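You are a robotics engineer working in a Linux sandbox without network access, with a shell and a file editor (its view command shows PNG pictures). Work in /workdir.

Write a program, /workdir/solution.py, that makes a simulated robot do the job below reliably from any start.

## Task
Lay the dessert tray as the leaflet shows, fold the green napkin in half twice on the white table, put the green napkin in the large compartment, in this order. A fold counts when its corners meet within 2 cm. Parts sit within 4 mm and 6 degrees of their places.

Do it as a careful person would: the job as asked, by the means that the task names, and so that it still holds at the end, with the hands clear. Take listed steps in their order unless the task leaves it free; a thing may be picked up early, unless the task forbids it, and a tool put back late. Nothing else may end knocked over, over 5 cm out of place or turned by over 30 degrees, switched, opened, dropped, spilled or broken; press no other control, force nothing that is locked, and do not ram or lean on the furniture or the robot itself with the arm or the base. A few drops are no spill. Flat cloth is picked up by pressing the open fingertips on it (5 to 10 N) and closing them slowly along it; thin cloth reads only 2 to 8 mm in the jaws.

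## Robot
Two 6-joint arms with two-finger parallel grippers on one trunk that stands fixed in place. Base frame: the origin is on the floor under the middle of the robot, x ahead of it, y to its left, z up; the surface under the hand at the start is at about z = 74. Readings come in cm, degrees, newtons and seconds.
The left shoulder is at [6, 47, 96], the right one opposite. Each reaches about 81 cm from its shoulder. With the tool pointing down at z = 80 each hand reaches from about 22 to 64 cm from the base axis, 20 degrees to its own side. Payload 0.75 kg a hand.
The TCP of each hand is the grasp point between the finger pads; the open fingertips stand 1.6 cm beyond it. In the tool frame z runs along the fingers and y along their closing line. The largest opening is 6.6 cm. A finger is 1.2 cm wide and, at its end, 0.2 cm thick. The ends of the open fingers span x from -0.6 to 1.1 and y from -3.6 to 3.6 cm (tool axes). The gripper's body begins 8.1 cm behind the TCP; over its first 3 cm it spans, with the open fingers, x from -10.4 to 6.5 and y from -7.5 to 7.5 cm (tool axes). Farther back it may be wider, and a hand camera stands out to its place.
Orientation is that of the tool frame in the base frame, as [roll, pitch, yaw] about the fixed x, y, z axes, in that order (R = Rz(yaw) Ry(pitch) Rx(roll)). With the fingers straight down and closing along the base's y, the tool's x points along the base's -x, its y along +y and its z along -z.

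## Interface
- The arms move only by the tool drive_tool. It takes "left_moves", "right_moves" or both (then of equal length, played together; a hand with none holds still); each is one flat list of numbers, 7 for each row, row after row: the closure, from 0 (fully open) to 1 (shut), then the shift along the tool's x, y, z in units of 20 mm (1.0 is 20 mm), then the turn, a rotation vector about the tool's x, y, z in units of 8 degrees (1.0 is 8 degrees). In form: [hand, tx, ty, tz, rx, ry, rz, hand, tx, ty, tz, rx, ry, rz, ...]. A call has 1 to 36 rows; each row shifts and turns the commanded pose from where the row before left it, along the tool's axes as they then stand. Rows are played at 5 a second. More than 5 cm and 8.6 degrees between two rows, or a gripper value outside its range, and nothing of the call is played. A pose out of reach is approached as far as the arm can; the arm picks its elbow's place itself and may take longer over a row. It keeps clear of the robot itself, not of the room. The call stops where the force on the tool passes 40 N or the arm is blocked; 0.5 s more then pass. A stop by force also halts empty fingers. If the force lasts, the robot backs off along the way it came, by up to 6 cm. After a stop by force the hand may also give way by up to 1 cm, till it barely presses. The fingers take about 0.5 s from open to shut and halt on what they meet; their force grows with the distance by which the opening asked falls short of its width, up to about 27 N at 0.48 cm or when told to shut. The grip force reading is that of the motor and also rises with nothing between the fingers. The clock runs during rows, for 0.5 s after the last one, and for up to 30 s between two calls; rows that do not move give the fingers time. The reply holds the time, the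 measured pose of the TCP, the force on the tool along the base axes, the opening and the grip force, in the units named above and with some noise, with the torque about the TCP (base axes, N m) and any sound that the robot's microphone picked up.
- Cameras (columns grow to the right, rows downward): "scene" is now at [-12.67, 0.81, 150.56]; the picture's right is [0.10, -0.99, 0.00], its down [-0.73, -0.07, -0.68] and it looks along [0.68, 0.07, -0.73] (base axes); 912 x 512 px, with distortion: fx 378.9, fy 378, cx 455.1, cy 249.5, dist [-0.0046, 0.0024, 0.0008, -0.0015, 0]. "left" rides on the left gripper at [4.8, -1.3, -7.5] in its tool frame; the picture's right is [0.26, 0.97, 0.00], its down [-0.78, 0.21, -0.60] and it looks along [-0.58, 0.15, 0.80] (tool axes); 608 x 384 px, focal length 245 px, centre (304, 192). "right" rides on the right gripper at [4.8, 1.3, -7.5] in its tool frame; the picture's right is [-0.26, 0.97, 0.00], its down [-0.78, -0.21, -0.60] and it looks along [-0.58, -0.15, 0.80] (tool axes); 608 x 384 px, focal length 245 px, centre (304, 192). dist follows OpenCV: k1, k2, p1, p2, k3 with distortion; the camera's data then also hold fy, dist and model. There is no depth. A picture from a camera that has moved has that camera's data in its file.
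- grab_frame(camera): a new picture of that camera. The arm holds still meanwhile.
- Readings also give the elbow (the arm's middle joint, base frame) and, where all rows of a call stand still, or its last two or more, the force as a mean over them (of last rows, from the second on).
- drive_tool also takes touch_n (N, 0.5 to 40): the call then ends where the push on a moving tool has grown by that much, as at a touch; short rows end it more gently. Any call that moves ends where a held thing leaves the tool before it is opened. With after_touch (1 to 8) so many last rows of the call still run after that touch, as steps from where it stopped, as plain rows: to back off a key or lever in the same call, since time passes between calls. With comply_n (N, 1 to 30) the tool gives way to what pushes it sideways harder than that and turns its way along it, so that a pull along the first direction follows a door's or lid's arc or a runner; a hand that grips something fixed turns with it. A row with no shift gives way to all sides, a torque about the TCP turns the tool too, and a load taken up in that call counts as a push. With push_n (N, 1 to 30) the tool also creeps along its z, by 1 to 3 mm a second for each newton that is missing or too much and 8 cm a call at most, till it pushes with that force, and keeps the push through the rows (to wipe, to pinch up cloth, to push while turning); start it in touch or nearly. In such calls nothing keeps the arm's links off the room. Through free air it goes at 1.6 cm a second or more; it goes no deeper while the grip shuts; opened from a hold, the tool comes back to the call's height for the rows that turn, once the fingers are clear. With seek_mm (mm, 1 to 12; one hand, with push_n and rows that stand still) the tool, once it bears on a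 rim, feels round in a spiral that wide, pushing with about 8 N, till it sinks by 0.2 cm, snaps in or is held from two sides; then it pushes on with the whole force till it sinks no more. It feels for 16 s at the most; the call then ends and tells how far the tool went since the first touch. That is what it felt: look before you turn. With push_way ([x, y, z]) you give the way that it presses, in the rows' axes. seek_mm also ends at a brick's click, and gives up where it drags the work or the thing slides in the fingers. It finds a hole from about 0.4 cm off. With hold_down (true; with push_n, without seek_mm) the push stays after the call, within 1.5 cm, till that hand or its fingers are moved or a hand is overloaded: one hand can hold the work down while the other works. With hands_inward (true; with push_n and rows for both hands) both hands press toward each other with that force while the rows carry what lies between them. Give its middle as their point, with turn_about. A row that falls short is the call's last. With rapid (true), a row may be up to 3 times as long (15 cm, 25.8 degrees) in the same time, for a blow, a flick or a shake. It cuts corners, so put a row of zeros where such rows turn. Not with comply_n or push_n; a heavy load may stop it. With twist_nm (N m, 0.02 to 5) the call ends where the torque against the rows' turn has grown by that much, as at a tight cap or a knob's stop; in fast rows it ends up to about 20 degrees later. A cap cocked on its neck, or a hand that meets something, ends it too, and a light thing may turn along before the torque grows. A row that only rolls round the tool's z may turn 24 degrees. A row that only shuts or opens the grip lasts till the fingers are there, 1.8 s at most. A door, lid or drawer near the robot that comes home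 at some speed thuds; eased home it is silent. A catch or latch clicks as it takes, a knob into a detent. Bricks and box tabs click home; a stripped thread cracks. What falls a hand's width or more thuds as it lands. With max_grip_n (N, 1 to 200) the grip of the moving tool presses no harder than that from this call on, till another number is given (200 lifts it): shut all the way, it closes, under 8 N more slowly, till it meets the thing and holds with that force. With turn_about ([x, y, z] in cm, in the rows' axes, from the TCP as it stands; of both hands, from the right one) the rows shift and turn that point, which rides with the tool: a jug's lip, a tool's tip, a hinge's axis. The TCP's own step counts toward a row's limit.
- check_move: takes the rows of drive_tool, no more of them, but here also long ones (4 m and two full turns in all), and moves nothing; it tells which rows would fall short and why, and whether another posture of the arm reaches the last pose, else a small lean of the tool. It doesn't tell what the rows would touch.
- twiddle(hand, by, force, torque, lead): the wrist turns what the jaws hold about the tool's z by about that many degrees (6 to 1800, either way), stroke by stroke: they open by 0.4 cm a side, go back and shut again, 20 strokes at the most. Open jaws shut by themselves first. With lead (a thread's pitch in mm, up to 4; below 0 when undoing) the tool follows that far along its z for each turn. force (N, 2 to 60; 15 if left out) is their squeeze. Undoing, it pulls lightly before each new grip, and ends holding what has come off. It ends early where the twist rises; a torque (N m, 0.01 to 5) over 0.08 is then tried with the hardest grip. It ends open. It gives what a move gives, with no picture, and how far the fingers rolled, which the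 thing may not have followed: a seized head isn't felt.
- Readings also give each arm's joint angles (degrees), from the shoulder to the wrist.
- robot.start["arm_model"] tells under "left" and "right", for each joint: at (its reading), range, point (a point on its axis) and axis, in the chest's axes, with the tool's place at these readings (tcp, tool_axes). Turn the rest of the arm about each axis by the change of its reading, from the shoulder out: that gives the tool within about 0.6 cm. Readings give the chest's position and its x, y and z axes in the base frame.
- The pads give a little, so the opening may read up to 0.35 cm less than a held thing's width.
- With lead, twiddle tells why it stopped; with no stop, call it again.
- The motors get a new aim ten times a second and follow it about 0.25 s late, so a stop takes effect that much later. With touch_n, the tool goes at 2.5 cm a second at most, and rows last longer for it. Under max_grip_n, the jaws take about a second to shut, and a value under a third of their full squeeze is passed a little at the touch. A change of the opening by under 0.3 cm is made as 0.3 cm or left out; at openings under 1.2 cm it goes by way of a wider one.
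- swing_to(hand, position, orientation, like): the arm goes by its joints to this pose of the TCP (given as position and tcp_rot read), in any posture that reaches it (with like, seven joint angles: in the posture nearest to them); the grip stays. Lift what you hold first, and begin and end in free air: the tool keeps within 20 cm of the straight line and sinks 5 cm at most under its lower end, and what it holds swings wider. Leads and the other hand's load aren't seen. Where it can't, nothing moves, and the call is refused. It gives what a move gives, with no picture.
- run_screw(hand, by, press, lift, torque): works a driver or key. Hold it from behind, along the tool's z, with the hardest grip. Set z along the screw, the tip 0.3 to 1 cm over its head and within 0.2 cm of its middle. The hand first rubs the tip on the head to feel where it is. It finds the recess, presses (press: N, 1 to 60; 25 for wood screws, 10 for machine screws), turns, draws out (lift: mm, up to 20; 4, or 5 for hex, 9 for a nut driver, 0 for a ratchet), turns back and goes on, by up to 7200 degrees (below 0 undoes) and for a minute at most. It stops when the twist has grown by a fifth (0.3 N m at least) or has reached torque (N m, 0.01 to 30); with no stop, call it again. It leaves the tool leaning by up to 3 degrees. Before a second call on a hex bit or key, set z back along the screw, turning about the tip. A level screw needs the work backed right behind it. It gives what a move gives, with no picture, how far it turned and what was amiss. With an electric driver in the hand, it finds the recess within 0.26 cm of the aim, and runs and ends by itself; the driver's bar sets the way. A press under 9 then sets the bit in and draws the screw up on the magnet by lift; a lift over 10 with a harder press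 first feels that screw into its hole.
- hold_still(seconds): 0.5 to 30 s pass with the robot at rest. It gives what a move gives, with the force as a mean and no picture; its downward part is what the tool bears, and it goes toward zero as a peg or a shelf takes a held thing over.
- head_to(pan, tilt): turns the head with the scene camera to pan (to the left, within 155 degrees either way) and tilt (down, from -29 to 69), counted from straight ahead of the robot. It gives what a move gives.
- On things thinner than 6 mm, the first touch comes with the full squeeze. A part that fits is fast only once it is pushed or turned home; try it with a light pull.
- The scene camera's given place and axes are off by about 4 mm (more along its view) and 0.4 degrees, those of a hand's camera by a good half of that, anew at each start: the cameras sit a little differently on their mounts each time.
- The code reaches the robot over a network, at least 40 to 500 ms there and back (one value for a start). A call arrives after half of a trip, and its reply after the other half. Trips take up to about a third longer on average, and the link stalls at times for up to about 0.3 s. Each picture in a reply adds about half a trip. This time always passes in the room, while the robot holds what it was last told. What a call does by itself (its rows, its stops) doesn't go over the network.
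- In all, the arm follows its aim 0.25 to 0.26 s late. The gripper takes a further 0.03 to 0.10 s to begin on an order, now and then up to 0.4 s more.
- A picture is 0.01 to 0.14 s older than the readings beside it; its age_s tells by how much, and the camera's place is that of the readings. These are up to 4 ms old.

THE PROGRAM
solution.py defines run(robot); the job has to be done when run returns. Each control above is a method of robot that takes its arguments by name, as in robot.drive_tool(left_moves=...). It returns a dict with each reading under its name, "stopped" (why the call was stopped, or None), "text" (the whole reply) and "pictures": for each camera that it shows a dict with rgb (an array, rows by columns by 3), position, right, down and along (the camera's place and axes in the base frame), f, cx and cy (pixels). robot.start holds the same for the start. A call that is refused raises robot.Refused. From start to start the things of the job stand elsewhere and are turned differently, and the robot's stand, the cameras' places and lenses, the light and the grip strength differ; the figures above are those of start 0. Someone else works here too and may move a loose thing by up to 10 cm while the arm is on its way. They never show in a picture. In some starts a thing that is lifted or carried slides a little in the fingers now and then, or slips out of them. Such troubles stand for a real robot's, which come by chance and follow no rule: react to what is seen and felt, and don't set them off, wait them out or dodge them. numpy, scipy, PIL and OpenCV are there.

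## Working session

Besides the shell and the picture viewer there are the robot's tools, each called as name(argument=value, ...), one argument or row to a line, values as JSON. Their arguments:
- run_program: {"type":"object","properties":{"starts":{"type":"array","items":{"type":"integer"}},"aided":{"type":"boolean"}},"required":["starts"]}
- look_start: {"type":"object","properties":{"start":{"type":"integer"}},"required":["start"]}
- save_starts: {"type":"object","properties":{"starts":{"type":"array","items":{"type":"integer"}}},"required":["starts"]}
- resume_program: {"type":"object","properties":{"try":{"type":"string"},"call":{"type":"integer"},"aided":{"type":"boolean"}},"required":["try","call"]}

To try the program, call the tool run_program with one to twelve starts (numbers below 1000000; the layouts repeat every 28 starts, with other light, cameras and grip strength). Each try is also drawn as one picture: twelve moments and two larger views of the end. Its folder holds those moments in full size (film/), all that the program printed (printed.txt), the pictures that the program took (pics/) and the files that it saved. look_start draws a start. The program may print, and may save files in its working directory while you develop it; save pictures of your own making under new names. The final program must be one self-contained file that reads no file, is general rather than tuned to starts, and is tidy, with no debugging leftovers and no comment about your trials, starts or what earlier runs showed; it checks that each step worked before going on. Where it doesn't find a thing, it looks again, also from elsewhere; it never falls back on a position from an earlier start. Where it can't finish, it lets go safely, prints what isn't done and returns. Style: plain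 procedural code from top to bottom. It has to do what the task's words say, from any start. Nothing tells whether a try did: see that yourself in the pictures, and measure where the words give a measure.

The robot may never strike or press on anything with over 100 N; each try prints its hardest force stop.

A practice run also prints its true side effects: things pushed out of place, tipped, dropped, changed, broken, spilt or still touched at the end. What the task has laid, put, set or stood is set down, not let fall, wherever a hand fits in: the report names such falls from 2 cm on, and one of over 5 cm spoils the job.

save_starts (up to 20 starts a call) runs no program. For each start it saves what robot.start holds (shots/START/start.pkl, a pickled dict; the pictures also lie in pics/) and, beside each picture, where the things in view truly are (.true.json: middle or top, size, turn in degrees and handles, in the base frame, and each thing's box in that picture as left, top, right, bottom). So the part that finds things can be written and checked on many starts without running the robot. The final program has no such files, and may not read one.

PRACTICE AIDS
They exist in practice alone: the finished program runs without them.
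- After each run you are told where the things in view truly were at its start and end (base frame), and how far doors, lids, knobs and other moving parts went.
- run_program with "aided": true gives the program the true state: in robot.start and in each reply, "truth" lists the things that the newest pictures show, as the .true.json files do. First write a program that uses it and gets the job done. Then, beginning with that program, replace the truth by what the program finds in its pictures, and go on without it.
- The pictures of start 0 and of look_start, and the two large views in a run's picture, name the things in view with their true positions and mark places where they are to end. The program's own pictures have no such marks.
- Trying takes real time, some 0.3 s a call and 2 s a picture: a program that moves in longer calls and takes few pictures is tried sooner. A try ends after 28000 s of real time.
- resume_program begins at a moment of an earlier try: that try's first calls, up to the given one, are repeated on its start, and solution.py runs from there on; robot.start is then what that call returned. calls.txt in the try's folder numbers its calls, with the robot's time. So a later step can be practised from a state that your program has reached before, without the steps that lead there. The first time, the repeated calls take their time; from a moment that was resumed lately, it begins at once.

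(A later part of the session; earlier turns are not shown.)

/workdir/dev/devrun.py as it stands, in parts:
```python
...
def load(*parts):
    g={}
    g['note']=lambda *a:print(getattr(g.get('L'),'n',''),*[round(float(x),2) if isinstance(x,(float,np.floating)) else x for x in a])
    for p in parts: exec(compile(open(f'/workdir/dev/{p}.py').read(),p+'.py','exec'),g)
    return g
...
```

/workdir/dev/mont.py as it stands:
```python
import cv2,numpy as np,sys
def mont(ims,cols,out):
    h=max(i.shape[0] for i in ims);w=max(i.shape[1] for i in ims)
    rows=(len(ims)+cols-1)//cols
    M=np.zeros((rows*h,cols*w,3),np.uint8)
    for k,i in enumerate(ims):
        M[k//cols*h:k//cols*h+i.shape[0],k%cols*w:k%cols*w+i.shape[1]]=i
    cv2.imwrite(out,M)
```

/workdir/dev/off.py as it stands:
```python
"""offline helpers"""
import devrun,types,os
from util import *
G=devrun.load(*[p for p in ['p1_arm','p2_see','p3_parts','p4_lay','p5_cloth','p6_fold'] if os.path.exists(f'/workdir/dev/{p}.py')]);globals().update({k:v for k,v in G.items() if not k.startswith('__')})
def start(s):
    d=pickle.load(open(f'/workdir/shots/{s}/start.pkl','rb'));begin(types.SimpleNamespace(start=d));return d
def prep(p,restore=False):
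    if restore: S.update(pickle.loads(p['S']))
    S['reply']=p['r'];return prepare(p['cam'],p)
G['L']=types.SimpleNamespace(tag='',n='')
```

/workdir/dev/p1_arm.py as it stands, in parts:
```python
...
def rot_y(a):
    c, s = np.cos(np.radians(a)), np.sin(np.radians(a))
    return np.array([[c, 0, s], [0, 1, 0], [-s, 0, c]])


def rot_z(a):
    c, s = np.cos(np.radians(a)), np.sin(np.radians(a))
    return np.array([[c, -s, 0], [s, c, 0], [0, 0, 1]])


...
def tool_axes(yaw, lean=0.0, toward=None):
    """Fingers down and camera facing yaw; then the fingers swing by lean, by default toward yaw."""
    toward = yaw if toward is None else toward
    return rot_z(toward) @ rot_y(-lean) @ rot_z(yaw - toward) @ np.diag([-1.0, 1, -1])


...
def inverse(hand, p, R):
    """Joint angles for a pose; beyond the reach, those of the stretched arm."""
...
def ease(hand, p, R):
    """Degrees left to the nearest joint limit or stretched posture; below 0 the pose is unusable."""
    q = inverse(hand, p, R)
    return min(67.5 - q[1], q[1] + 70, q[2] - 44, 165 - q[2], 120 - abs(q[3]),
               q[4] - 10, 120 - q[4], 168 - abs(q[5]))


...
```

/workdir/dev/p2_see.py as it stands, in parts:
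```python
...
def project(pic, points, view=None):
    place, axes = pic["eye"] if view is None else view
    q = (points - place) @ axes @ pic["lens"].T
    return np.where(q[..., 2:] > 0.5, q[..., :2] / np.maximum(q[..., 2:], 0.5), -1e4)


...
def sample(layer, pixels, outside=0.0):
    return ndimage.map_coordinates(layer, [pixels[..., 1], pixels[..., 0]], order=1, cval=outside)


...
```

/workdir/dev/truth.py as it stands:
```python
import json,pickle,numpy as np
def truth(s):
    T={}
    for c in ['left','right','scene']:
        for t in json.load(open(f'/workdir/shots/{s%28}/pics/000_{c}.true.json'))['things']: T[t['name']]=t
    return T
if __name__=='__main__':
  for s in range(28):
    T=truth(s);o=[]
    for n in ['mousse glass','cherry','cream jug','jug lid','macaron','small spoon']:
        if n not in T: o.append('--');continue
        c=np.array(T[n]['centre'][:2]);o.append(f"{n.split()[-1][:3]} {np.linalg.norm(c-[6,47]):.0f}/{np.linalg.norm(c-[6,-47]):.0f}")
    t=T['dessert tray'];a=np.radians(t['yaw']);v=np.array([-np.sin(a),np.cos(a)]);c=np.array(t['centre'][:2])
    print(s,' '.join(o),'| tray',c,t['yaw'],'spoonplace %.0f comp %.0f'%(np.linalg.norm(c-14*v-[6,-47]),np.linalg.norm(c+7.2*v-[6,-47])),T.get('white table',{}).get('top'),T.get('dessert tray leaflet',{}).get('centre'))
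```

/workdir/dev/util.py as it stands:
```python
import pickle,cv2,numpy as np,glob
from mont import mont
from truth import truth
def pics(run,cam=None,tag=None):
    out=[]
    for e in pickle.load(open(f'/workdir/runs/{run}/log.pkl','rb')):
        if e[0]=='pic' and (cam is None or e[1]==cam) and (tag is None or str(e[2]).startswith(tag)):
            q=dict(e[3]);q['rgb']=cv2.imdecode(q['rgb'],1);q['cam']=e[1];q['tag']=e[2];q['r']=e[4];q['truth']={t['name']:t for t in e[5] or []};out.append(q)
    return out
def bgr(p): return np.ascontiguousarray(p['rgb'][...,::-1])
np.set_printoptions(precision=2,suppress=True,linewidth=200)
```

View /workdir/start0/pics/000_scene.png

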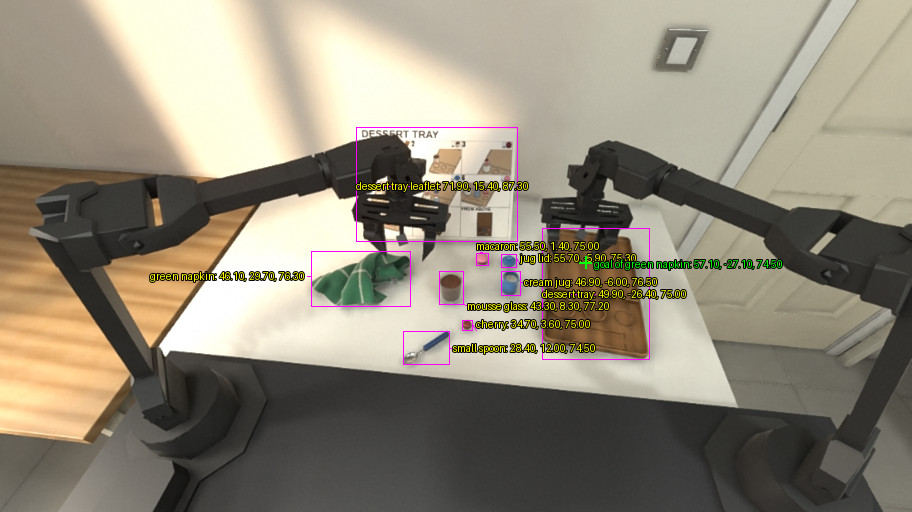

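```bash
cd /workdir/dev; cat devrun.py last.py mock.py rep.py lay28.py | head -150; ls /workdir/runs | tail -8; cat /workdir/runs/057*/out.txt | head -40; nproc
```

```text
"""dev-only wrapper: logs every call"""
import pickle,time,cv2,sys,traceback,numpy as np
np.set_printoptions(precision=2,suppress=True,linewidth=220)
class Logged:
    def __init__(s,robot):
        s.robot=robot;s.start=robot.start;s.Refused=robot.Refused;s.log=[];s.last=robot.start;s.t0=time.time();s.truth={};s.n=0;s.S={};s.tag=''
        s.truth.update({t['name']:t for t in robot.start.get('truth') or []})
    def __getattr__(s,name):
        def call(**k):
            if time.time()-s.t0>s.limit: raise TimeoutError('dev time limit')
            r=getattr(s.robot,name)(**k);s.n+=1
            s.truth.update({t['name']:t for t in r.get('truth') or []})
            who='>'.join(f.name for f in traceback.extract_stack()[-5:-1])
            if name=='grab_frame':
                q=dict(r['pictures'][k['camera']]);q['rgb']=cv2.imencode('.png',q['rgb'])[1];q['n']=s.n;q['who']=who
                q['S']=pickle.dumps({a:b for a,b in s.S.items() if a not in('robot','reply')})
                s.log.append(('pic',k['camera'],s.tag,q,{a:b for a,b in s.last.items() if a!='pictures'},list(s.truth.values())))
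            else:
                if 'left_position' in r: s.last=r
                s.log.append((name,k,who,{a:b for a,b in r.items() if a!='pictures'},s.n))
                if r.get('stopped') and 'touch_n' not in k: print('  STOP',s.n,who,r['stopped'][:150])
                if 'out of reach' in r.get('text',''): print('  SHORT',s.n,who,[l for l in r['text'].split('\n') if 'out of reach' in l][0].replace('out of reach, approached as far as the arm can','')[:150])
            return r
        return call
    def save(s):
        pickle.dump(s.log,open('log.pkl','wb'));print('real',round(time.time()-s.t0))
def load(*parts):
    g={}
    g['note']=lambda *a:print(getattr(g.get('L'),'n',''),*[round(float(x),2) if isinstance(x,(float,np.floating)) else x for x in a])
    for p in parts: exec(compile(open(f'/workdir/dev/{p}.py').read(),p+'.py','exec'),g)
    return g
def go(robot,parts,main,limit=600):
    g=load(*parts);L=Logged(robot);L.S=g['S'];L.limit=limit;g['L']=L
    out=sys.stdout;sys.stdout=open('out.txt','w',buffering=1)
    try: g[main](L)
    except Exception: traceback.print_exc(file=sys.stdout);print(traceback.format_exc()[-120:],file=out)
    finally: L.save();sys.stdout=out
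"""last.py [tagprefix,..] [cols]: out.txt and tagged pictures of the newest run"""
import cv2,numpy as np,sys
from util import *
import os;run=os.environ.get('R') or sorted(glob.glob('/workdir/runs/*'))[-1].split('/')[-1]
print(run);print(''.join(l[:210].rstrip()+'\n' for l in open(f'/workdir/runs/{run}/out.txt') if 'differ' not in l))
tags=tuple(sys.argv[1].split(',')) if len(sys.argv)>1 else ('',)
P=[p for p in pics(run) if p['tag'] and p['tag']!='above' and str(p['tag']).startswith(tags)]
n=int(sys.argv[2]) if len(sys.argv)>2 else 5;w=min(1700//n,520)
if P: mont([cv2.putText(cv2.resize((bgr(p)[140:350,420:700] if len(sys.argv)>3 else bgr(p)[180:390,270:550]) if p['cam']=='scene' else bgr(p),(w,w*3//4),interpolation=cv2.INTER_CUBIC),f"{p['n']} {p['tag']}",(3,14),0,.5,(0,255,255),2) for p in P],min(n,len(P)),os.environ.get('O','a.png'))
"""mock.py start run: dry run of the stub with kinematic arms and canned pictures"""
from off import *
import sys,os,itertools
from scipy.spatial.transform import Rotation
s=int(sys.argv[1]);P=pics(sys.argv[2]);seq=[int(a) for a in sys.argv[3:]]
class Mock:
    Refused=RuntimeError
    def __init__(m):
        m.start=pickle.load(open(f'/workdir/shots/{s}/start.pkl','rb'));m.start['truth']=list(truth(s).values());m.r={k:v for k,v in m.start.items() if k!='pictures'};m.r['stopped']=None;m.k=0
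    def drive_tool(m,**k):
        for h in SIDE:
            if h+'_moves' not in k: continue
            p=np.array(m.r[h+'_position']);R=Rotation.from_euler('xyz',m.r[h+'_tcp_rot'],degrees=True).as_matrix();rows=np.reshape(k[h+'_moves'],(-1,7));worst=99
            for row in rows: p=p+R@row[1:4]*2;R=R@rot_vec(row[4:]*8);worst=min(worst,ease(h,p,R))
            if worst<-6: print('  mock: ease',h,round(worst),p)
            m.r={**m.r,h+'_position':list(p),h+'_tcp_rot':list(Rotation.from_matrix(R).as_euler('xyz',degrees=True)),h+'_gripper_width':max(6.6*(1-row[0]),.2),'t':m.r['t']+len(rows)/5+.5}
        return m.r
    def head_to(m,**k): return m.r
    def hold_still(m,**k): return m.r
    def grab_frame(m,camera):
        c=[p for p in P if p['cam']==camera]
        if camera=='scene': p=min(c,key=lambda p:abs(p['n']-seq[min(m.k,len(seq)-1)]));m.k+=1
        else: p=min(c,key=lambda p:100*(p['tag']!='above')+abs(p['n']-seq[min(m.k-1,len(seq)-1)]-3)+0*norm(np.array(p['r'][camera+'_position'])-m.r[camera+'_position']))
        return {**m.r,'pictures':{camera:p}}
os.makedirs(f'/tmp/m_start{s}',exist_ok=True);os.chdir(f'/tmp/m_start{s}');g={};exec(open('/workdir/solution.py').read(),g);g['run'](Mock());print(open('out.txt').read())
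def rep(f,*pairs):
    s=open(f).read()
    for a,b in zip(pairs[::2],pairs[1::2]):
        if isinstance(a,tuple):
            i=s.index(a[0]);j=s.index(a[1],i+1) if a[1] else len(s);s=s[:i]+b+s[j:]
        else:
            assert a in s,a;s=s.replace(a,b)
    open(f,'w').write(s)
from off import *
def panel(s,k=3.0):
    T=truth(s);im=np.full((int(95*k),int(90*k*1.0)+int(30*k),3),90,np.uint8)
    to=lambda p:(int((30-p[1])*k),int((100-p[0])*k))
    def box(c,size,yaw,col,th=-1):
        P=np.array([to(np.array(c[:2])+rot_z(yaw)[:2,:2]@(np.array(size[:2])/2*q)) for q in((1,1),(1,-1),(-1,-1),(-1,1))]);cv2.fillPoly(im,[P],col)
    t=T.get('white table');t and box(t['top'],t['size'],t['yaw'],(230,230,230))
    t=T[TRAY];box(t['centre'],t['size'],t['yaw'],(40,80,130));tray=np.r_[t['centre'][:2],t['yaw']]
    c=from_tray(COMPARTMENT,tray);box(c,(21,21),t['yaw'],(60,170,60))
    for n in (GLASS,JUG,MACARON): cv2.circle(im,to(from_tray(PARTS[n]['place'],tray)),int(PARTS[n]['radius']*k),(255,150,0),-1)
    t=T.get('dessert tray leaflet');t and box(t['centre'],t['size'],t['yaw'],(180,180,255))
    for n,t in T.items():
        if n not in list(PARTS)+[TRAY,NAPKIN,'white table','large compartment','dessert tray leaflet']: print(s,n,t)
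    for r in(58,72): cv2.circle(im,to((6,-47)),int(r*k),(0,0,255),1);cv2.circle(im,to((6,47)),int(r*k),(255,0,0),1)
    cv2.putText(im,f"{s} yaw {tray[2]:.0f}",(3,im.shape[0]-5),0,.6,(0,255,255),2);return im,to,tray,T
if __name__=='__main__':
    mont([panel(s,2.5)[0] for s in range(28)],6,'a.png')
    for s in range(28):
        T=truth(s);t=T.get('white table',{'top':[0,0]});print(s,T[TRAY]['centre'][:2],T[TRAY]['yaw'],'table y',t['top'][1]-61,t['top'][1]+61,'x',round(t['top'][0]-31.3,1))
050_start0
051_start0
052_start0
053_start4
054_start0
055_start0
056_start0
057_start0
from log 51 410.8 413.3
0 {'az': 25, 'e': 33, 'bite': 3.0, 'depth': 0.3, 'pin': False, 'way': 12}
0 ease 14.87 [  72.32   44.83   99.51 -105.13   38.17 -132.15]
3 down f [-4.4, -11.2, 6.5] tip [-0.04 -1.7  -0.46] w 6.6 0.1 18
5 1.5 f [-4.8, -10.8, 6.6] tip [ 1.56 -1.04 -0.21] w 6.6 0.0 28
7 in f [-5.8, -12.2, 6.0] tip [ 3.05 -0.82 -0.34] w 6.6 0.0 45
9 shut f [-3.6, -5.8, 4.3] tip [ 3.11 -0.73 -0.34] w 0.24 26.7 64
11 up f [4.2, 9.0, -9.0] tip [ 3.94 -0.81  3.83] w 0.24 27.1 77
13 ## gup t 438.6 open 0.21 gap 1.24 K [49.6 -4.6 74.3] [[-0.4, -0.1, -0.2], [-0.2, -0.3, -0.1], [0.1, -0.3, -0.1], [0.5, 0.6, 0.3]] real 84
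real 84
2
```

```bash
cd /workdir/runs; for r in 054 055 056; do echo == $r; cat $r*/out.txt | cut -c1-200 | head -32; done
```

```text
== 054
from log 51 410.8 413.3
0 {'bite': 4.6, 'depth': 1.6, 'tilt': -3, 'aside': 0, 'split': True, 'n': 12, 'share': 1.0, 'end': 0.0}
  STOP 1 travel>move>follow>drive stopped in row 27 (left hand): the arm was blocked (arm near the robot's body); the commanded pose is now the measured one
  SHORT 2 travel>move>follow>drive left hand : row 8 (row 8: the arm would meet the robot's body; short by 0.4 cm and 1.0 degrees)
  SHORT 3 travel>move>follow>drive left hand : row 7 (row 7: the arm would meet the robot's body; short by 0.5 cm and 1.0 degrees)
Traceback (most recent call last):
  File "/workdir/dev/devrun.py", line 35, in go
    try: g[main](L)
         ~~~~~~~^^^
  File "y2.py", line 11, in main
    travel({'right':(p+2*UP,R),'left':(np.array([29,18,84.]),tool_axes(-58,55))},alone=False)
    ~~~~~~^^^^^^^^^^^^^^^^^^^^^^^^^^^^^^^^^^^^^^^^^^^^^^^^^^^^^^^^^^^^^^^^^^^^^^^^^^^^^^^^^^^
  File "p4_lay.py", line 74, in travel
    raise Unfinished("an arm is blocked")
Unfinished: an arm is blocked
real 19
== 055
from log 51 410.8 413.3
0 {'bite': 4.6, 'depth': 1.6, 'tilt': -3, 'aside': 0, 'split': True, 'n': 12, 'share': 1.0, 'end': 0.0}
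3 [[-10.5, -13.6, 4.9]]
3 pressed f [-7.8, -10.2, 15.1] tips [ 0.5   0.79 -0.06] pin 0.51 tilt -1.92 w 6.57 0.0
4 3.3 f [-7.4, -8.0, 12.6] tips [ 1.84  1.04 -0.09] pin 0.22 tilt -2.3 w 3.3 0.1
7 1.65 f [-10.9, -10.4, 12.0] tips [ 2.59  1.11 -0.14] pin 0.15 tilt -2.02 w 1.65 0.0
10 shut f [-12.5, -13.2, 12.8] tips [ 3.31  1.18 -0.01] pin 0.21 tilt -2.03 w 0.33 26.7
13 up f [-2.9, -1.7, -7.1] tips [ 5.83 -0.68  5.12] pin 2.6 tilt -4.18 w 0.18 27.5
16 ## gup t 438.6 open 0.22 gap 1.58 K [52.2 -2.8 74.5] [[-0.5, -0.2, -0.4], [0.1, -0.2, -0.3], [0.4, -0.1, -0.2], [0.0, 0.6, 0.8]] real 199
real 199
== 056
from log 51 410.8 413.3
0 {'az': None, 'e': 33, 'bite': 3.0, 'depth': 0.3, 'pin': False, 'way': 20}
1 0 10 33 right hand would fall short: row 6 (row 6: the arm would meet the robot's body; short by 0.8 cm and 0.0 degrees; another posture o
2 0 25 33 every row is in reach
3 0 10 40 right hand would fall short: row 4, 5, 6 (row 4: joint 6 at its end (1 is at the shoulder); short by 0.9 cm and 2.0 degrees; anoth
4 0 30 40 right hand would fall short: row 5, 6 (row 5: joint 6 at its end (1 is at the shoulder); short by 10.4 cm and 1.0 degrees; another
5 0 10 47 right hand would fall short: row 5, 6 (row 5: joint 6 at its end (1 is at the shoulder); short by 7.6 cm and 0.0 degrees; another 
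6 0 30 47 right hand would fall short: row 6 (row 6: joint 6 at its end (1 is at the shoulder); short by 8.2 cm and 0.0 degrees; another pos
7 0 20 55 every row is in reach
8 3 10 33 every row is in reach
9 3 25 33 every row is in reach
10 3 10 40 right hand would fall short: row 5, 6 (row 5: joint 6 at its end (1 is at the shoulder); short by 13.3 cm and 1.0 degrees; another
11 3 30 40 right hand would fall short: row 5, 6 (row 5: joint 6 at its end (1 is at the shoulder); short by 7.8 cm and 0.0 degrees; another 
12 3 10 47 right hand would fall short: row 5, 6 (row 5: joint 6 at its end (1 is at the shoulder); short by 3.0 cm and 1.0 degrees; another 
13 3 30 47 right hand would fall short: row 6 (row 6: joint 6 at its end (1 is at the shoulder); short by 5.2 cm and 0.0 degrees; another pos
14 3 20 55 every row is in reach
15 6 10 33 every row is in reach
16 6 25 33 right hand would fall short: row 5, 6 (row 5: joint 6 at its end (1 is at the shoulder); short by 15.4 cm and 1.0 degrees; another
17 6 10 40 right hand would fall short: row 5, 6 (row 5: joint 6 at its end (1 is at the shoulder); short by 9.6 cm and 2.0 degrees; another 
18 6 30 40 right hand would fall short: row 5, 6 (row 5: joint 6 at its end (1 is at the shoulder); short by 4.9 cm and 0.0 degrees; another 
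19 6 10 47 right hand would fall short: row 6 (row 6: joint 6 at its end (1 is at the shoulder); short by 7.2 cm and 0.0 degrees; another pos
20 6 30 47 right hand would fall short: row 6 (row 6: joint 6 at its end (1 is at the shoulder); short by 2.2 cm and 0.0 degrees; another pos
21 6 20 55 every row is in reach
21 {'az': 25, 'e': 33, 'bite': 3.0, 'depth': 0.3, 'pin': False, 'way': 12.5}
21 ease 14.87 [  72.32   44.83   99.51 -105.13   38.17 -132.15]
  SHORT 23 travel>move>follow>drive right hand : row 4 (row 4: the arm would meet the robot's body; short by 0.6 cm and 1.0 degrees)
  SHORT 24 travel>move>follow>drive right hand : row 1 (row 1: the arm would meet the robot's body; short by 0.9 cm and 1.0 degrees)
  SHORT 25 travel>move>follow>drive right hand : row 1 (row 1: the arm would meet the robot's body; short by 1.3 cm and 2.0 degrees)
Traceback (most recent call last):
  File "/workdir/dev/devrun.py", line 35, in go
    try: g[main](L)
         ~~~~~~~^^^
```

```bash
cd /workdir/dev; python lay28.py | cut -c1-120; sed -n 1,75p p3_parts.py
```

```text
0 [49.9, -26.4] -95.0 table y -51.0 71.0 x 21.2
1 [54.5, -40.3] 4.0 table y -61.0 61.0 x 31.2
2 [37.9, -40.8] 178.0 table y -61.0 61.0 x 21.2
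3 [44.5, -46.2] -172.0 table y -66.0 56.0 x 26.2
4 [52.4, -30.1] 178.0 table y -51.0 71.0 x 31.2
5 [57.8, -28.3] 75.0 table y -51.0 71.0 x 21.2
6 [50.7, -35.6] -100.0 table y -56.0 66.0 x 26.2
7 [51.2, -25.5] -88.0 table y -51.0 71.0 x 31.2
8 [54.0, -35.0] -80.0 table y -56.0 66.0 x 26.2
9 [51.4, -35.3] -18.0 table y -56.0 66.0 x 26.2
10 [57.2, -34.3] -89.0 table y -51.0 71.0 x 26.2
11 [48.8, -26.7] -87.0 table y -51.0 71.0 x 21.2
12 [48.6, -44.9] 87.0 table y -61.0 61.0 x 21.2
13 [61.4, -30.6] -91.0 table y -56.0 66.0 x 26.2
14 [51.4, -42.1] -86.0 table y -66.0 56.0 x 26.2
15 [39.2, -25.6] -177.0 table y -61 61 x -31.3
16 [45.5, -36.1] -91.0 table y -61.0 61.0 x 21.2
17 [55.3, -23.9] -102.0 table y -46.0 76.0 x 26.2
18 [48.3, -28.4] -180.0 table y -51.0 71.0 x 21.2
19 [41.5, -35.6] -178.0 table y -61 61 x -31.3
20 [49.3, -33.7] -91.0 table y -51.0 71.0 x 21.2
21 [48.5, -42.2] -101.0 table y -66.0 56.0 x 26.2
22 [52.1, -37.4] -98.0 table y -61.0 61.0 x 31.2
23 [58.2, -38.3] 80.0 table y -61.0 61.0 x 21.2
24 [54.7, -26.5] -94.0 table y -51.0 71.0 x 21.2
25 [53.8, -35.0] 175.0 table y -56.0 66.0 x 31.2
26 [48.6, -42.6] -80.0 table y -66.0 56.0 x 26.2
27 [48.1, -41.1] -94.0 table y -56.0 66.0 x 26.2
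# ---------------------------------------------------------------- the parts

def turned(*profile):
    """Points on a round body with the given (radius, height) profile."""
    return np.array([rot_z(a) @ [r, 0, z] for r, z in profile for a in range(0, 360, 10)])


def lip(radius, angles, spout=0.4):
    """Points on the jug's lip, which is drawn out to a spout toward its x."""
    return np.array([rot_z(a) @ [radius + spout * np.exp(-(wrap(a) / 19.5) ** 2), 0, 5] for a in angles])


HANDLE = np.array([[u, s * v, z] for u in (-6.0, 0.6) for s in (-1, 1)
                   for v, z in ((0.4, 0.0), (0.57, 0.17), (0.57, 0.73), (0.4, 0.9))])

NAPKIN, TRAY, GLASS, CHERRY, JUG, LID, MACARON, SPOON = (
    "green napkin", "dessert tray", "mousse glass", "cherry", "cream jug", "jug lid", "macaron", "small spoon")

# In the leaflet's order. pieces: convex bodies that together make up the coloured outline (for the glass, the
# mousse's top and the rim through which it is seen); place: where the foot goes, on the tray or on another
# part; hold: the point that the fingers take, where the part is so wide; bite: how far the tips pass it.
PARTS = {
    GLASS: dict(hue=(8, 33), radius=2.8, height=6.4, pieces=[turned((2.53, 5.35)), turned((2.62, 6.4))],
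                on=TRAY, place=(-7.0, RING_ROW, TRAY_FLOOR), hold=(0, 0, 4.8), wide=5.6, bite=1.3, squeeze=22),
    CHERRY: dict(hue=(33, 58), radius=1.15, height=2.0,
                 pieces=[turned((0.7, 0), (1.02, 0.4), (1.17, 1), (1.02, 1.6), (0.6, 2))],
                 on=GLASS, place=(0, 0, 5.5), hold=(0, 0, 1.0), wide=2.3, bite=0.55, squeeze=8),
    JUG: dict(hue=(171, 205), radius=2.1, height=5.0,
              pieces=[turned((1.9, 0), (2.1, 1.5), (2.1, 2.6), (1.75, 4.2)),
                      np.vstack([turned((1.75, 4.2)), lip(1.9, range(0, 360, 6))])],
              on=TRAY, place=(0.5, RING_ROW, TRAY_FLOOR), hold=(0, 0, 2.4), wide=4.2, bite=1.0, squeeze=20),
    LID: dict(hue=(171, 205), radius=1.9, height=2.7,
              pieces=[turned((1.9, 0.7), (1.9, 0.9), (0.6, 1.3)), turned((1.3, 0), (1.4, 0.7)),
                      turned((0.55, 1.3), (0.75, 2.3), (0.45, 2.7))],
              on=JUG, place=(0, 0, 4.2), hold=(0, 0, 2.25), wide=1.5, bite=0.6, squeeze=14),
    MACARON: dict(hue=(58, 95), radius=1.7, height=2.0,
                  pieces=[turned((1.3, 0), (1.7, 0.4), (1.7, 1.55), (1.2, 1.95))],
                  on=TRAY, place=(7.4, RING_ROW, TRAY_FLOOR), hold=(0, 0, 1.25), wide=3.4, bite=0.6, squeeze=8),
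    SPOON: dict(hue=(145, 172), radius=1.2, height=1.1, pieces=[HANDLE],
                on=TRAY, place=(0.0, -15.0, TRAY_FLOOR), hold=(-2.2, 0, 0.55), wide=1.2, bite=0.4, squeeze=20),
}


def colour_mask(pic, name, leeway=0, vivid=0.25, sheen=0):
    """The pixels that have the part's hue, which a sheen may shift."""
    low, high = np.add(PARTS[name]["hue"], sheen)
    return ((pic["hue"] > low - leeway) & (pic["hue"] < high + leeway) & (pic["vivid"] > vivid)
            & (pic["green"] < 0.02) & (pic["fingers"] == 0))


def standing(place, yaw=0.0):
    """The pose of an upright part whose foot is at that place."""
    return np.array(place, float), rot_z(yaw)


def hulls(pic, name, pose):
    """Each piece's outline in the picture: its pixels and the points of the part that they show."""
    found = []
    for piece in PARTS[name]["pieces"]:
        pixels = project(pic, pose[0] + piece @ pose[1].T).astype(np.float32)
        order = cv2.convexHull(pixels, returnPoints=False).ravel()
        found.append((pixels[order], piece[order]))
    return found


def silhouette(pic, name, pose):
    masks = [cv2.fillConvexPoly(np.zeros(pic["light"].shape, np.uint8), np.int32(np.round(pixels * 8)), 1, shift=3)
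             for pixels, _ in hulls(pic, name, pose)]
    return np.min(masks, 0) if name == GLASS else np.max(masks, 0)


def match_part(pic, name, pose, reach):
    """Points on the part's outline, the pixels and normals at which they are seen, and how many are in view."""
    outlines, points, normals = hulls(pic, name, pose), [], []
    inward = -1 if name == GLASS else 1
```

View /workdir/dev/a.png

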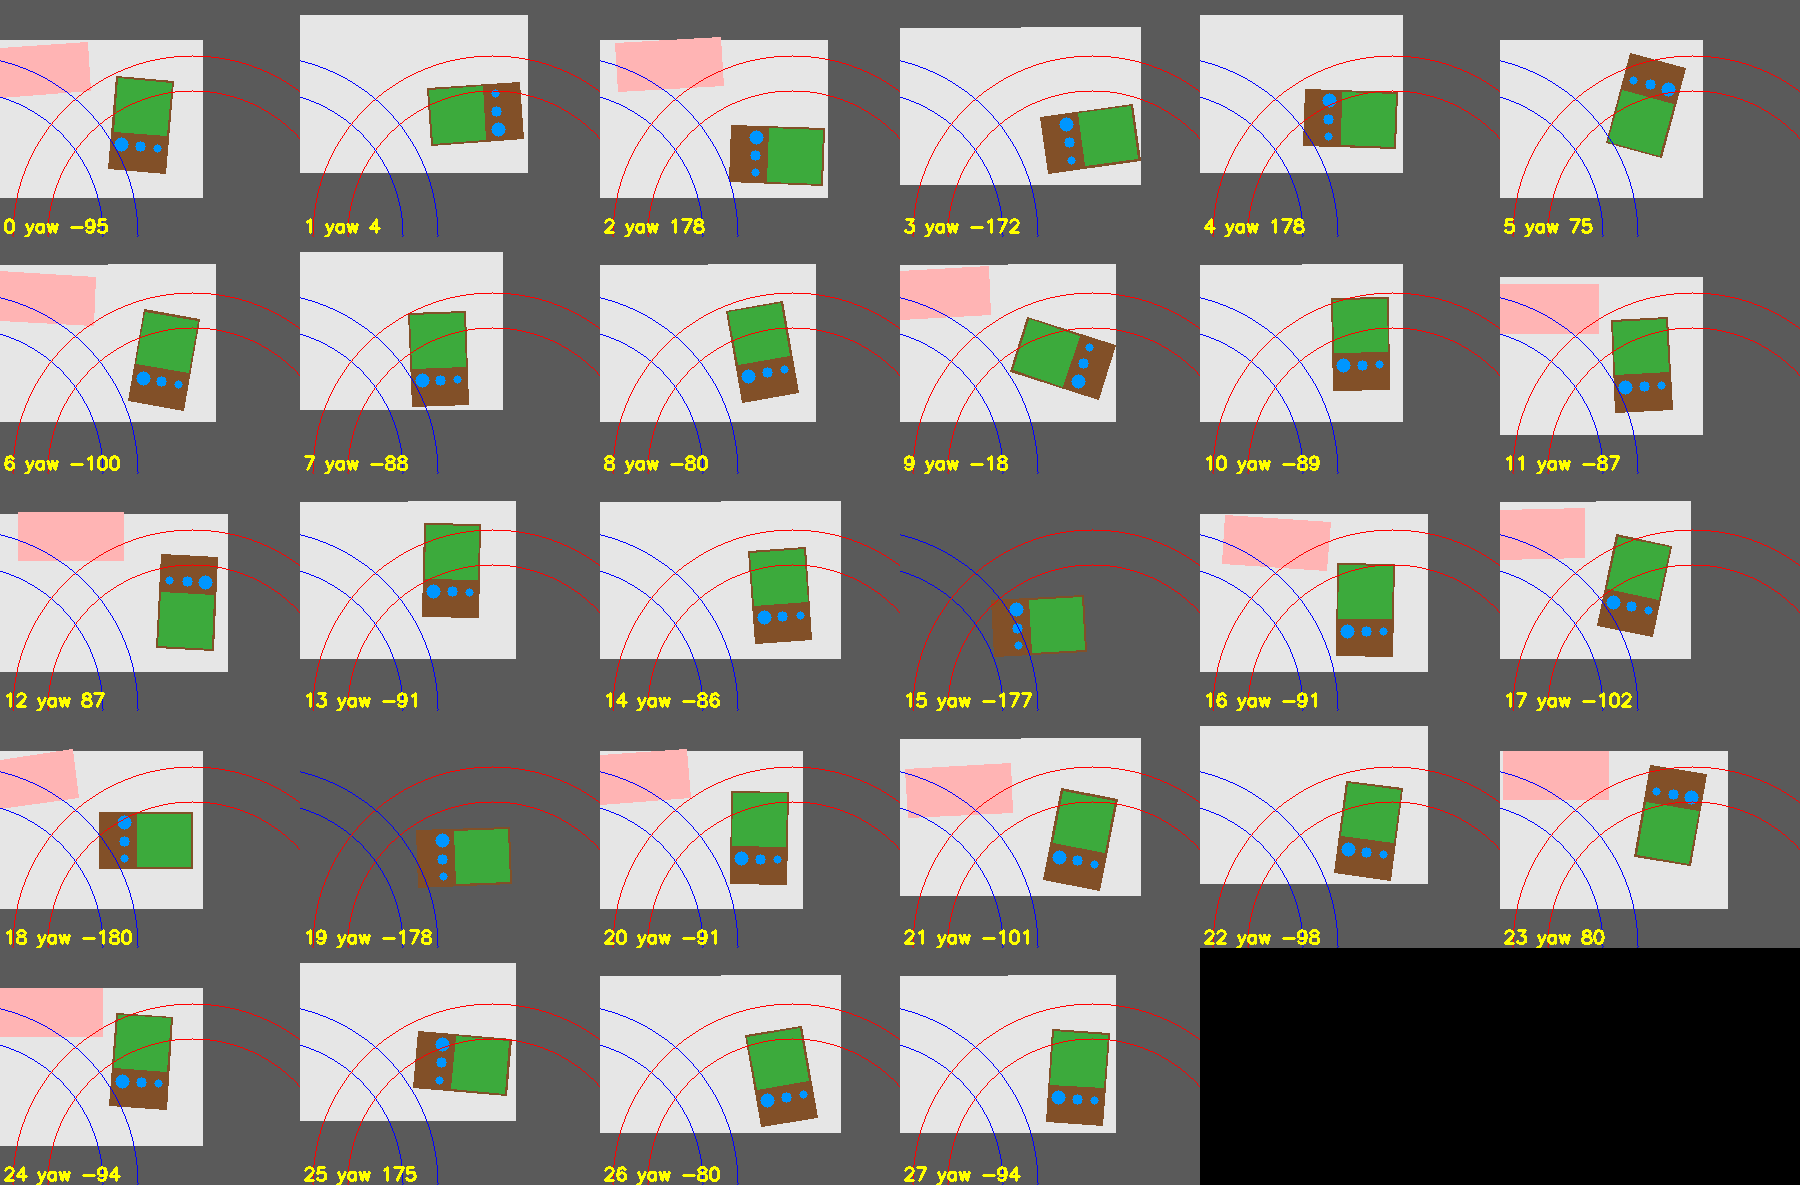

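```bash
cd /workdir/dev; cat util.py off.py | head -60; R=057_start0 python last.py g 4 >/dev/null
```

```text
import pickle,cv2,numpy as np,glob
from mont import mont
from truth import truth
def pics(run,cam=None,tag=None):
    out=[]
    for e in pickle.load(open(f'/workdir/runs/{run}/log.pkl','rb')):
        if e[0]=='pic' and (cam is None or e[1]==cam) and (tag is None or str(e[2]).startswith(tag)):
            q=dict(e[3]);q['rgb']=cv2.imdecode(q['rgb'],1);q['cam']=e[1];q['tag']=e[2];q['r']=e[4];q['truth']={t['name']:t for t in e[5] or []};out.append(q)
    return out
def bgr(p): return np.ascontiguousarray(p['rgb'][...,::-1])
np.set_printoptions(precision=2,suppress=True,linewidth=200)
"""offline helpers"""
import devrun,types,os
from util import *
G=devrun.load(*[p for p in ['p1_arm','p2_see','p3_parts','p4_lay','p5_cloth','p6_fold'] if os.path.exists(f'/workdir/dev/{p}.py')]);globals().update({k:v for k,v in G.items() if not k.startswith('__')})
def start(s):
    d=pickle.load(open(f'/workdir/shots/{s}/start.pkl','rb'));begin(types.SimpleNamespace(start=d));return d
def prep(p,restore=False):
    if restore: S.update(pickle.loads(p['S']))
    S['reply']=p['r'];return prepare(p['cam'],p)
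G['L']=types.SimpleNamespace(tag='',n='')
```

View /workdir/dev/a.png

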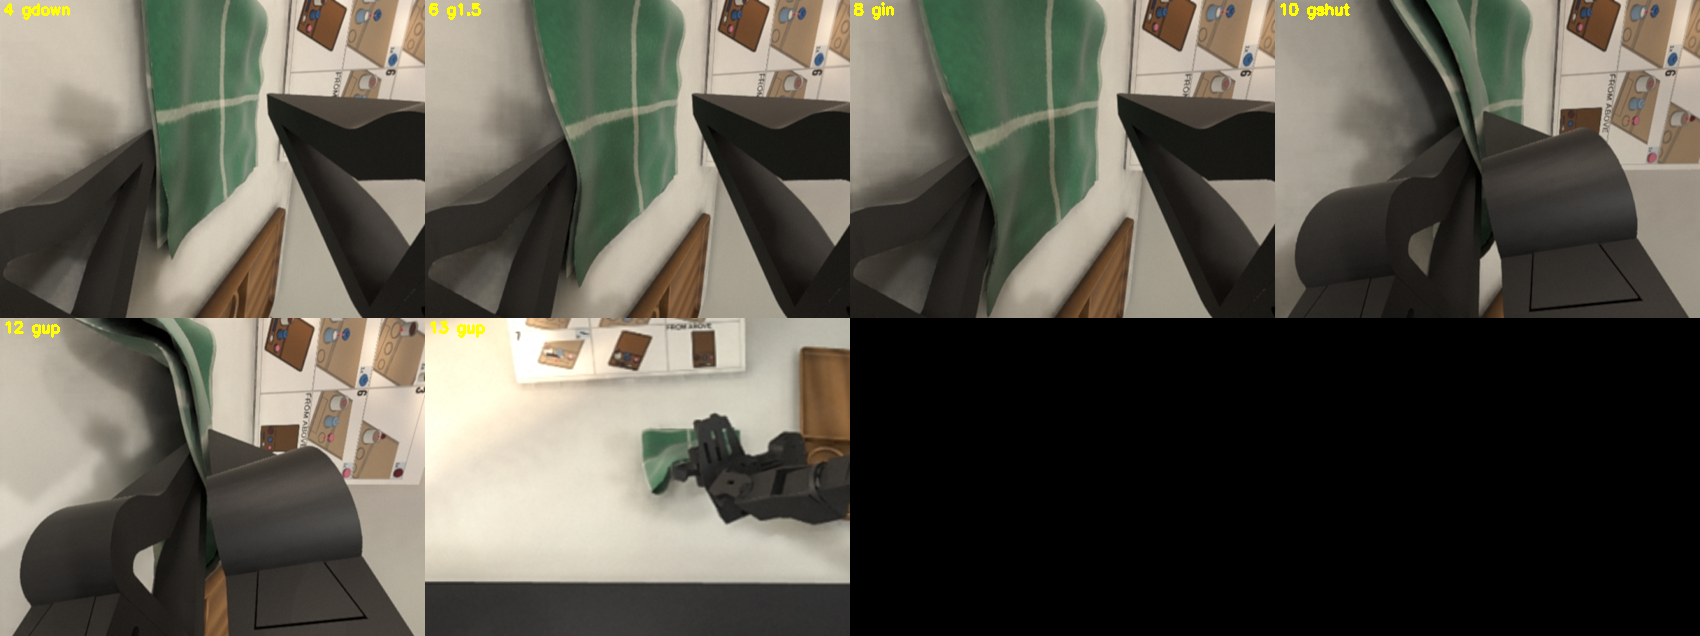

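```bash
cd /workdir/dev; cat > t1.py <<'E'
from off import *
start(0)
P=pics('057_start0')
middle,sides,yaw=np.array([41.52,3.35]),[16.52,16.9],1.97
inward,aside=rot_z(yaw).T[:2];edge=at(middle,TABLE)-sides[0]/2*inward
for p in P:
    if p['cam']=='right' and p['tag'] in('gdown','gup'):
        pic=prep(p,True)
        U=np.array([[edge+a*inward+b*aside+.2*UP for b in range(-3,8)] for a in np.arange(0.5,5.1,1)])
        print(p['tag']);print(np.where(sample(pic['fingers'],project(pic,U),1)>0,np.nan,sample(pic['green'],project(pic,U))))
for ex in(31,33,35,38,41):
  for y in(2,6,10):
    o=[]
    for az in(0,8,16):
        e=np.interp(ex,(31,37),(46,33));R=rot_z(az)@rot_y(e-90)@tool_axes(90);p=np.array([ex-1.2,y,74])-R@[.38,3.47,1.6]
        o.append((round(ease('right',p,R)),round(ease('right',p+[5,0,4],R)),(p-20*R[:,2]).round().tolist()))
    print(ex,y,o,inverse('right',p,R).round())
E
python t1.py
```

```text
gdown
[[0.29 0.31 0.13 0.32 0.32 0.32 0.32 0.31  nan  nan  nan]
 [0.25 0.24 0.15 0.27 0.29 0.29 0.29 0.3   nan  nan  nan]
 [0.24 0.22 0.18 0.16 0.17 0.19 0.22 0.23  nan  nan  nan]
 [0.3  0.29 0.28 0.23 0.24 0.23 0.21 0.19 0.2   nan  nan]
 [0.29 0.27 0.28 0.18 0.26 0.25 0.24 0.23 0.23  nan  nan]]
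gup
[[ 0.01  0.01  0.01  0.    0.01  0.   -0.   -0.     nan   nan   nan]
 [  nan  0.01  0.01  0.01  0.01  0.    0.   -0.     nan   nan   nan]
 [  nan  0.01  0.01 -0.    0.    0.01  0.   -0.01 -0.01   nan   nan]
 [ 0.    0.01  0.    0.    0.    0.01 -0.   -0.01  0.06   nan   nan]
 [ 0.01  0.01  0.01  0.01  0.01  0.   -0.01 -0.01  0.14   nan   nan]]
31 2 [(17, 19, [17.0, 2.0, 92.0]), (19, 22, [17.0, 1.0, 92.0]), (22, 25, [18.0, -1.0, 92.0])] [ 76.  46.  88. -65.  41.  19.]
31 6 [(10, 11, [17.0, 6.0, 92.0]), (13, 15, [17.0, 5.0, 92.0]), (16, 18, [18.0, 3.0, 92.0])] [ 77.  52.  75. -58.  45.  11.]
31 10 [(-3, -12, [17.0, 10.0, 92.0]), (5, 1, [17.0, 9.0, 92.0]), (8, 10, [18.0, 7.0, 92.0])] [ 78.  59.  60. -52.  51.   2.]
33 2 [(15, 18, [18.0, 2.0, 91.0]), (18, 21, [18.0, 0.0, 91.0]), (21, 24, [18.0, -1.0, 91.0])] [ 75.  47.  88. -73.  42.  25.]
33 6 [(8, 10, [18.0, 6.0, 91.0]), (12, 14, [18.0, 4.0, 91.0]), (15, 17, [18.0, 3.0, 91.0])] [ 76.  53.  76. -66.  45.  16.]
33 10 [(-5, -15, [18.0, 10.0, 91.0]), (3, 1, [18.0, 8.0, 91.0]), (8, 9, [18.0, 7.0, 91.0])] [ 77.  60.  60. -59.  50.   7.]
35 2 [(14, 16, [19.0, 2.0, 90.0]), (17, 19, [19.0, 0.0, 90.0]), (19, 22, [19.0, -2.0, 90.0])] [ 74.  48.  88. -80.  43.  31.]
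35 6 [(6, 8, [19.0, 6.0, 90.0]), (10, 13, [19.0, 4.0, 90.0]), (14, 16, [19.0, 2.0, 90.0])] [ 75.  54.  76. -73.  45.  22.]
35 10 [(-7, -18, [19.0, 10.0, 90.0]), (2, 0, [19.0, 8.0, 90.0]), (7, 8, [19.0, 6.0, 90.0])] [ 76.  61.  60. -65.  49.  12.]
38 2 [(11, 13, [21.0, 2.0, 89.0]), (15, 17, [21.0, 0.0, 89.0]), (17, 20, [21.0, -2.0, 89.0])] [ 71.  50.  87. -88.  44.  36.]
38 6 [(4, 5, [21.0, 6.0, 89.0]), (8, 10, [21.0, 4.0, 89.0]), (12, 14, [21.0, 2.0, 89.0])] [ 73.  56.  74. -80.  45.  26.]
38 10 [(-12, -32, [21.0, 10.0, 89.0]), (0, -3, [21.0, 8.0, 89.0]), (5, 6, [21.0, 6.0, 89.0])] [ 74.  63.  59. -72.  48.  15.]
41 2 [(10, 11, [24.0, 2.0, 89.0]), (13, 15, [24.0, 0.0, 89.0]), (16, 18, [24.0, -2.0, 89.0])] [ 68.  52.  84. -88.  41.  33.]
41 6 [(2, 1, [24.0, 6.0, 89.0]), (7, 8, [24.0, 4.0, 89.0]), (10, 12, [24.0, 2.0, 89.0])] [ 70.  57.  71. -80.  43.  22.]
41 10 [(-25, -32, [24.0, 10.0, 89.0]), (-3, -13, [24.0, 8.0, 89.0]), (3, 2, [24.0, 6.0, 89.0])] [ 71.  65.  54. -71.  47.  11.]
```

```bash
cd /workdir/dev; cat > t2.py <<'E'
from off import *
import sys
for run in sys.argv[1:]:
  for e in pickle.load(open(f'/workdir/runs/{run}/log.pkl','rb')):
    if e[0]=='pic':
        T={t['name']:t for t in e[5]};t=T[TRAY]
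        if 'slide' not in e[3]['who'] and 'take_stock' not in e[3]['who']: continue
        f=lambda n:((np.array(T[n]['centre'])-t['centre'])@rot_z(t['yaw'])).round(2)
        print(e[3]['n'],e[1],e[4]['t'],t['centre'],t['yaw'],f(CHERRY),T[CHERRY]['tilt'],f(GLASS))
    elif e[0]=='drive_tool' and 'slide_tray' in e[2] and 'right_moves' in e[1] and 'settle' not in e[2]:
        r=e[3];print('     ',e[4],e[2][-32:],len(e[1]['right_moves'])//7,r['right_force'],r['right_gripper_width'],r['right_position'][2])
E
python t2.py 053_start4 | cut -c1-130 | head -70
```

```text
1 scene 633.2 [52.4, -30.1, 75.0] 178.0 [-6.91 -8.55  6.1 ] 0 [-6.91 -8.55  2.8 ]
      3 main>slide_tray>set_jaws>drive 1 [-1.5, -1.0, 2.7] 2.81 83.62
4 right 640.9 [52.4, -30.1, 75.0] 178.0 [-6.91 -8.55  6.1 ] 0 [-6.91 -8.55  2.8 ]
      5 slide_tray>move>follow>drive 7 [3.9, 0.0, 4.8] 2.81 78.06
      11 slide_tray>grip>set_jaws>drive 1 [2.6, -1.4, 7.0] 0.47 76.64
      12 main>slide_tray>grip>drive 2 [2.3, 0.1, 7.5] 0.47 76.64
      13 slide_tray>move>follow>drive 11 [-16.8, -4.5, 6.3] 0.47 76.65
      14 main>slide_tray>set_jaws>drive 1 [-12.2, -4.2, 3.4] 2.78 76.68
17 scene 659.7 [54.3, -30.1, 75.0] 180.0 [-7.  -8.6  6.1] 0 [-7.  -8.6  2.8]
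      19 main>slide_tray>set_jaws>drive 1 [-10.6, -9.7, 2.9] 2.78 83.71
20 right 667.7 [54.3, -30.1, 75.0] 180.0 [-7.  -8.6  6.1] 0 [-7.  -8.6  2.8]
      21 slide_tray>move>follow>drive 7 [-1.1, -0.5, 4.3] 2.78 78.16
      27 slide_tray>grip>set_jaws>drive 1 [-2.0, -1.5, 5.0] 0.47 76.7
      28 main>slide_tray>grip>drive 2 [-2.2, -1.1, 4.5] 0.47 76.7
      29 slide_tray>move>follow>drive 36 [10.4, 9.7, -6.7] 0.65 76.75
      30 slide_tray>move>follow>drive 35 [8.1, 4.0, -8.6] 0.78 77.03
      31 main>slide_tray>set_jaws>drive 1 [-0.1, -0.9, -0.9] 2.81 77.05
34 scene 700.5 [46.6, -42.0, 75.0] -108.0 [-6.52 -8.43  6.1 ] 0 [-6.93 -8.45  2.8 ]
      36 main>slide_tray>set_jaws>drive 1 [-1.7, -1.8, 3.2] 2.81 83.64
37 right 707.7 [46.6, -42.0, 75.0] -108.0 [-6.52 -8.43  6.1 ] 0 [-6.93 -8.45  2.8 ]
      38 slide_tray>move>follow>drive 7 [1.9, 1.2, 5.3] 2.81 77.95
      43 slide_tray>grip>set_jaws>drive 1 [-7.6, -2.0, 4.0] 0.47 76.6
      44 main>slide_tray>grip>drive 2 [-7.8, -0.7, 4.8] 0.47 76.59
      45 slide_tray>move>follow>drive 21 [-16.5, -9.5, 1.9] 0.47 76.61
      46 main>slide_tray>set_jaws>drive 1 [-14.4, -7.4, 0.9] 2.78 76.66
49 scene 727.9 [46.7, -37.6, 75.0] -97.0 [-6.31 -8.53  6.1 ] 0 [-6.91 -8.51  2.8 ]
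      52 main>slide_tray>set_jaws>drive 1 [3.0, -1.3, 6.8] 2.78 83.79
53 right 734.6 [46.7, -37.6, 75.0] -97.0 [-6.31 -8.53  6.1 ] 0 [-6.91 -8.51  2.8 ]
      54 slide_tray>move>follow>drive 7 [4.0, -0.4, 6.5] 2.78 78.15
      59 slide_tray>grip>set_jaws>drive 1 [-1.9, -0.4, 7.7] 0.47 76.88
      60 main>slide_tray>grip>drive 2 [-1.0, -0.1, 7.5] 0.47 76.88
      61 slide_tray>move>follow>drive 36 [-11.9, -10.6, 3.2] 0.6 76.63
      62 slide_tray>move>follow>drive 35 [-23.0, -15.8, 4.2] 0.73 76.63
      63 main>slide_tray>set_jaws>drive 1 [-21.8, -16.2, 3.3] 2.83 76.66
66 scene 766.1 [58.2, -30.0, 75.0] -171.0 [-6.33 -8.62  6.1 ] 0 [-6.92 -8.52  2.8 ]
      68 main>slide_tray>set_jaws>drive 1 [-6.3, -2.4, 3.9] 2.83 83.64
69 right 772.4 [58.2, -30.0, 75.0] -171.0 [-6.33 -8.62  6.1 ] 0 [-6.92 -8.52  2.8 ]
      70 slide_tray>move>follow>drive 7 [4.8, 0.0, 4.6] 2.83 78.26
      78 slide_tray>grip>set_jaws>drive 1 [0.0, -0.7, 5.6] 0.47 76.73
      79 main>slide_tray>grip>drive 2 [-0.9, -1.1, 6.2] 0.47 76.73
      80 slide_tray>move>follow>drive 11 [15.8, 2.5, -6.5] 0.47 76.71
      81 main>slide_tray>set_jaws>drive 1 [10.5, 3.1, -6.3] 2.78 76.71
84 scene 792.8 [54.9, -29.6, 75.0] -179.0 [-6.35 -8.49  6.1 ] 0 [-6.85 -8.48  2.8 ]
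```

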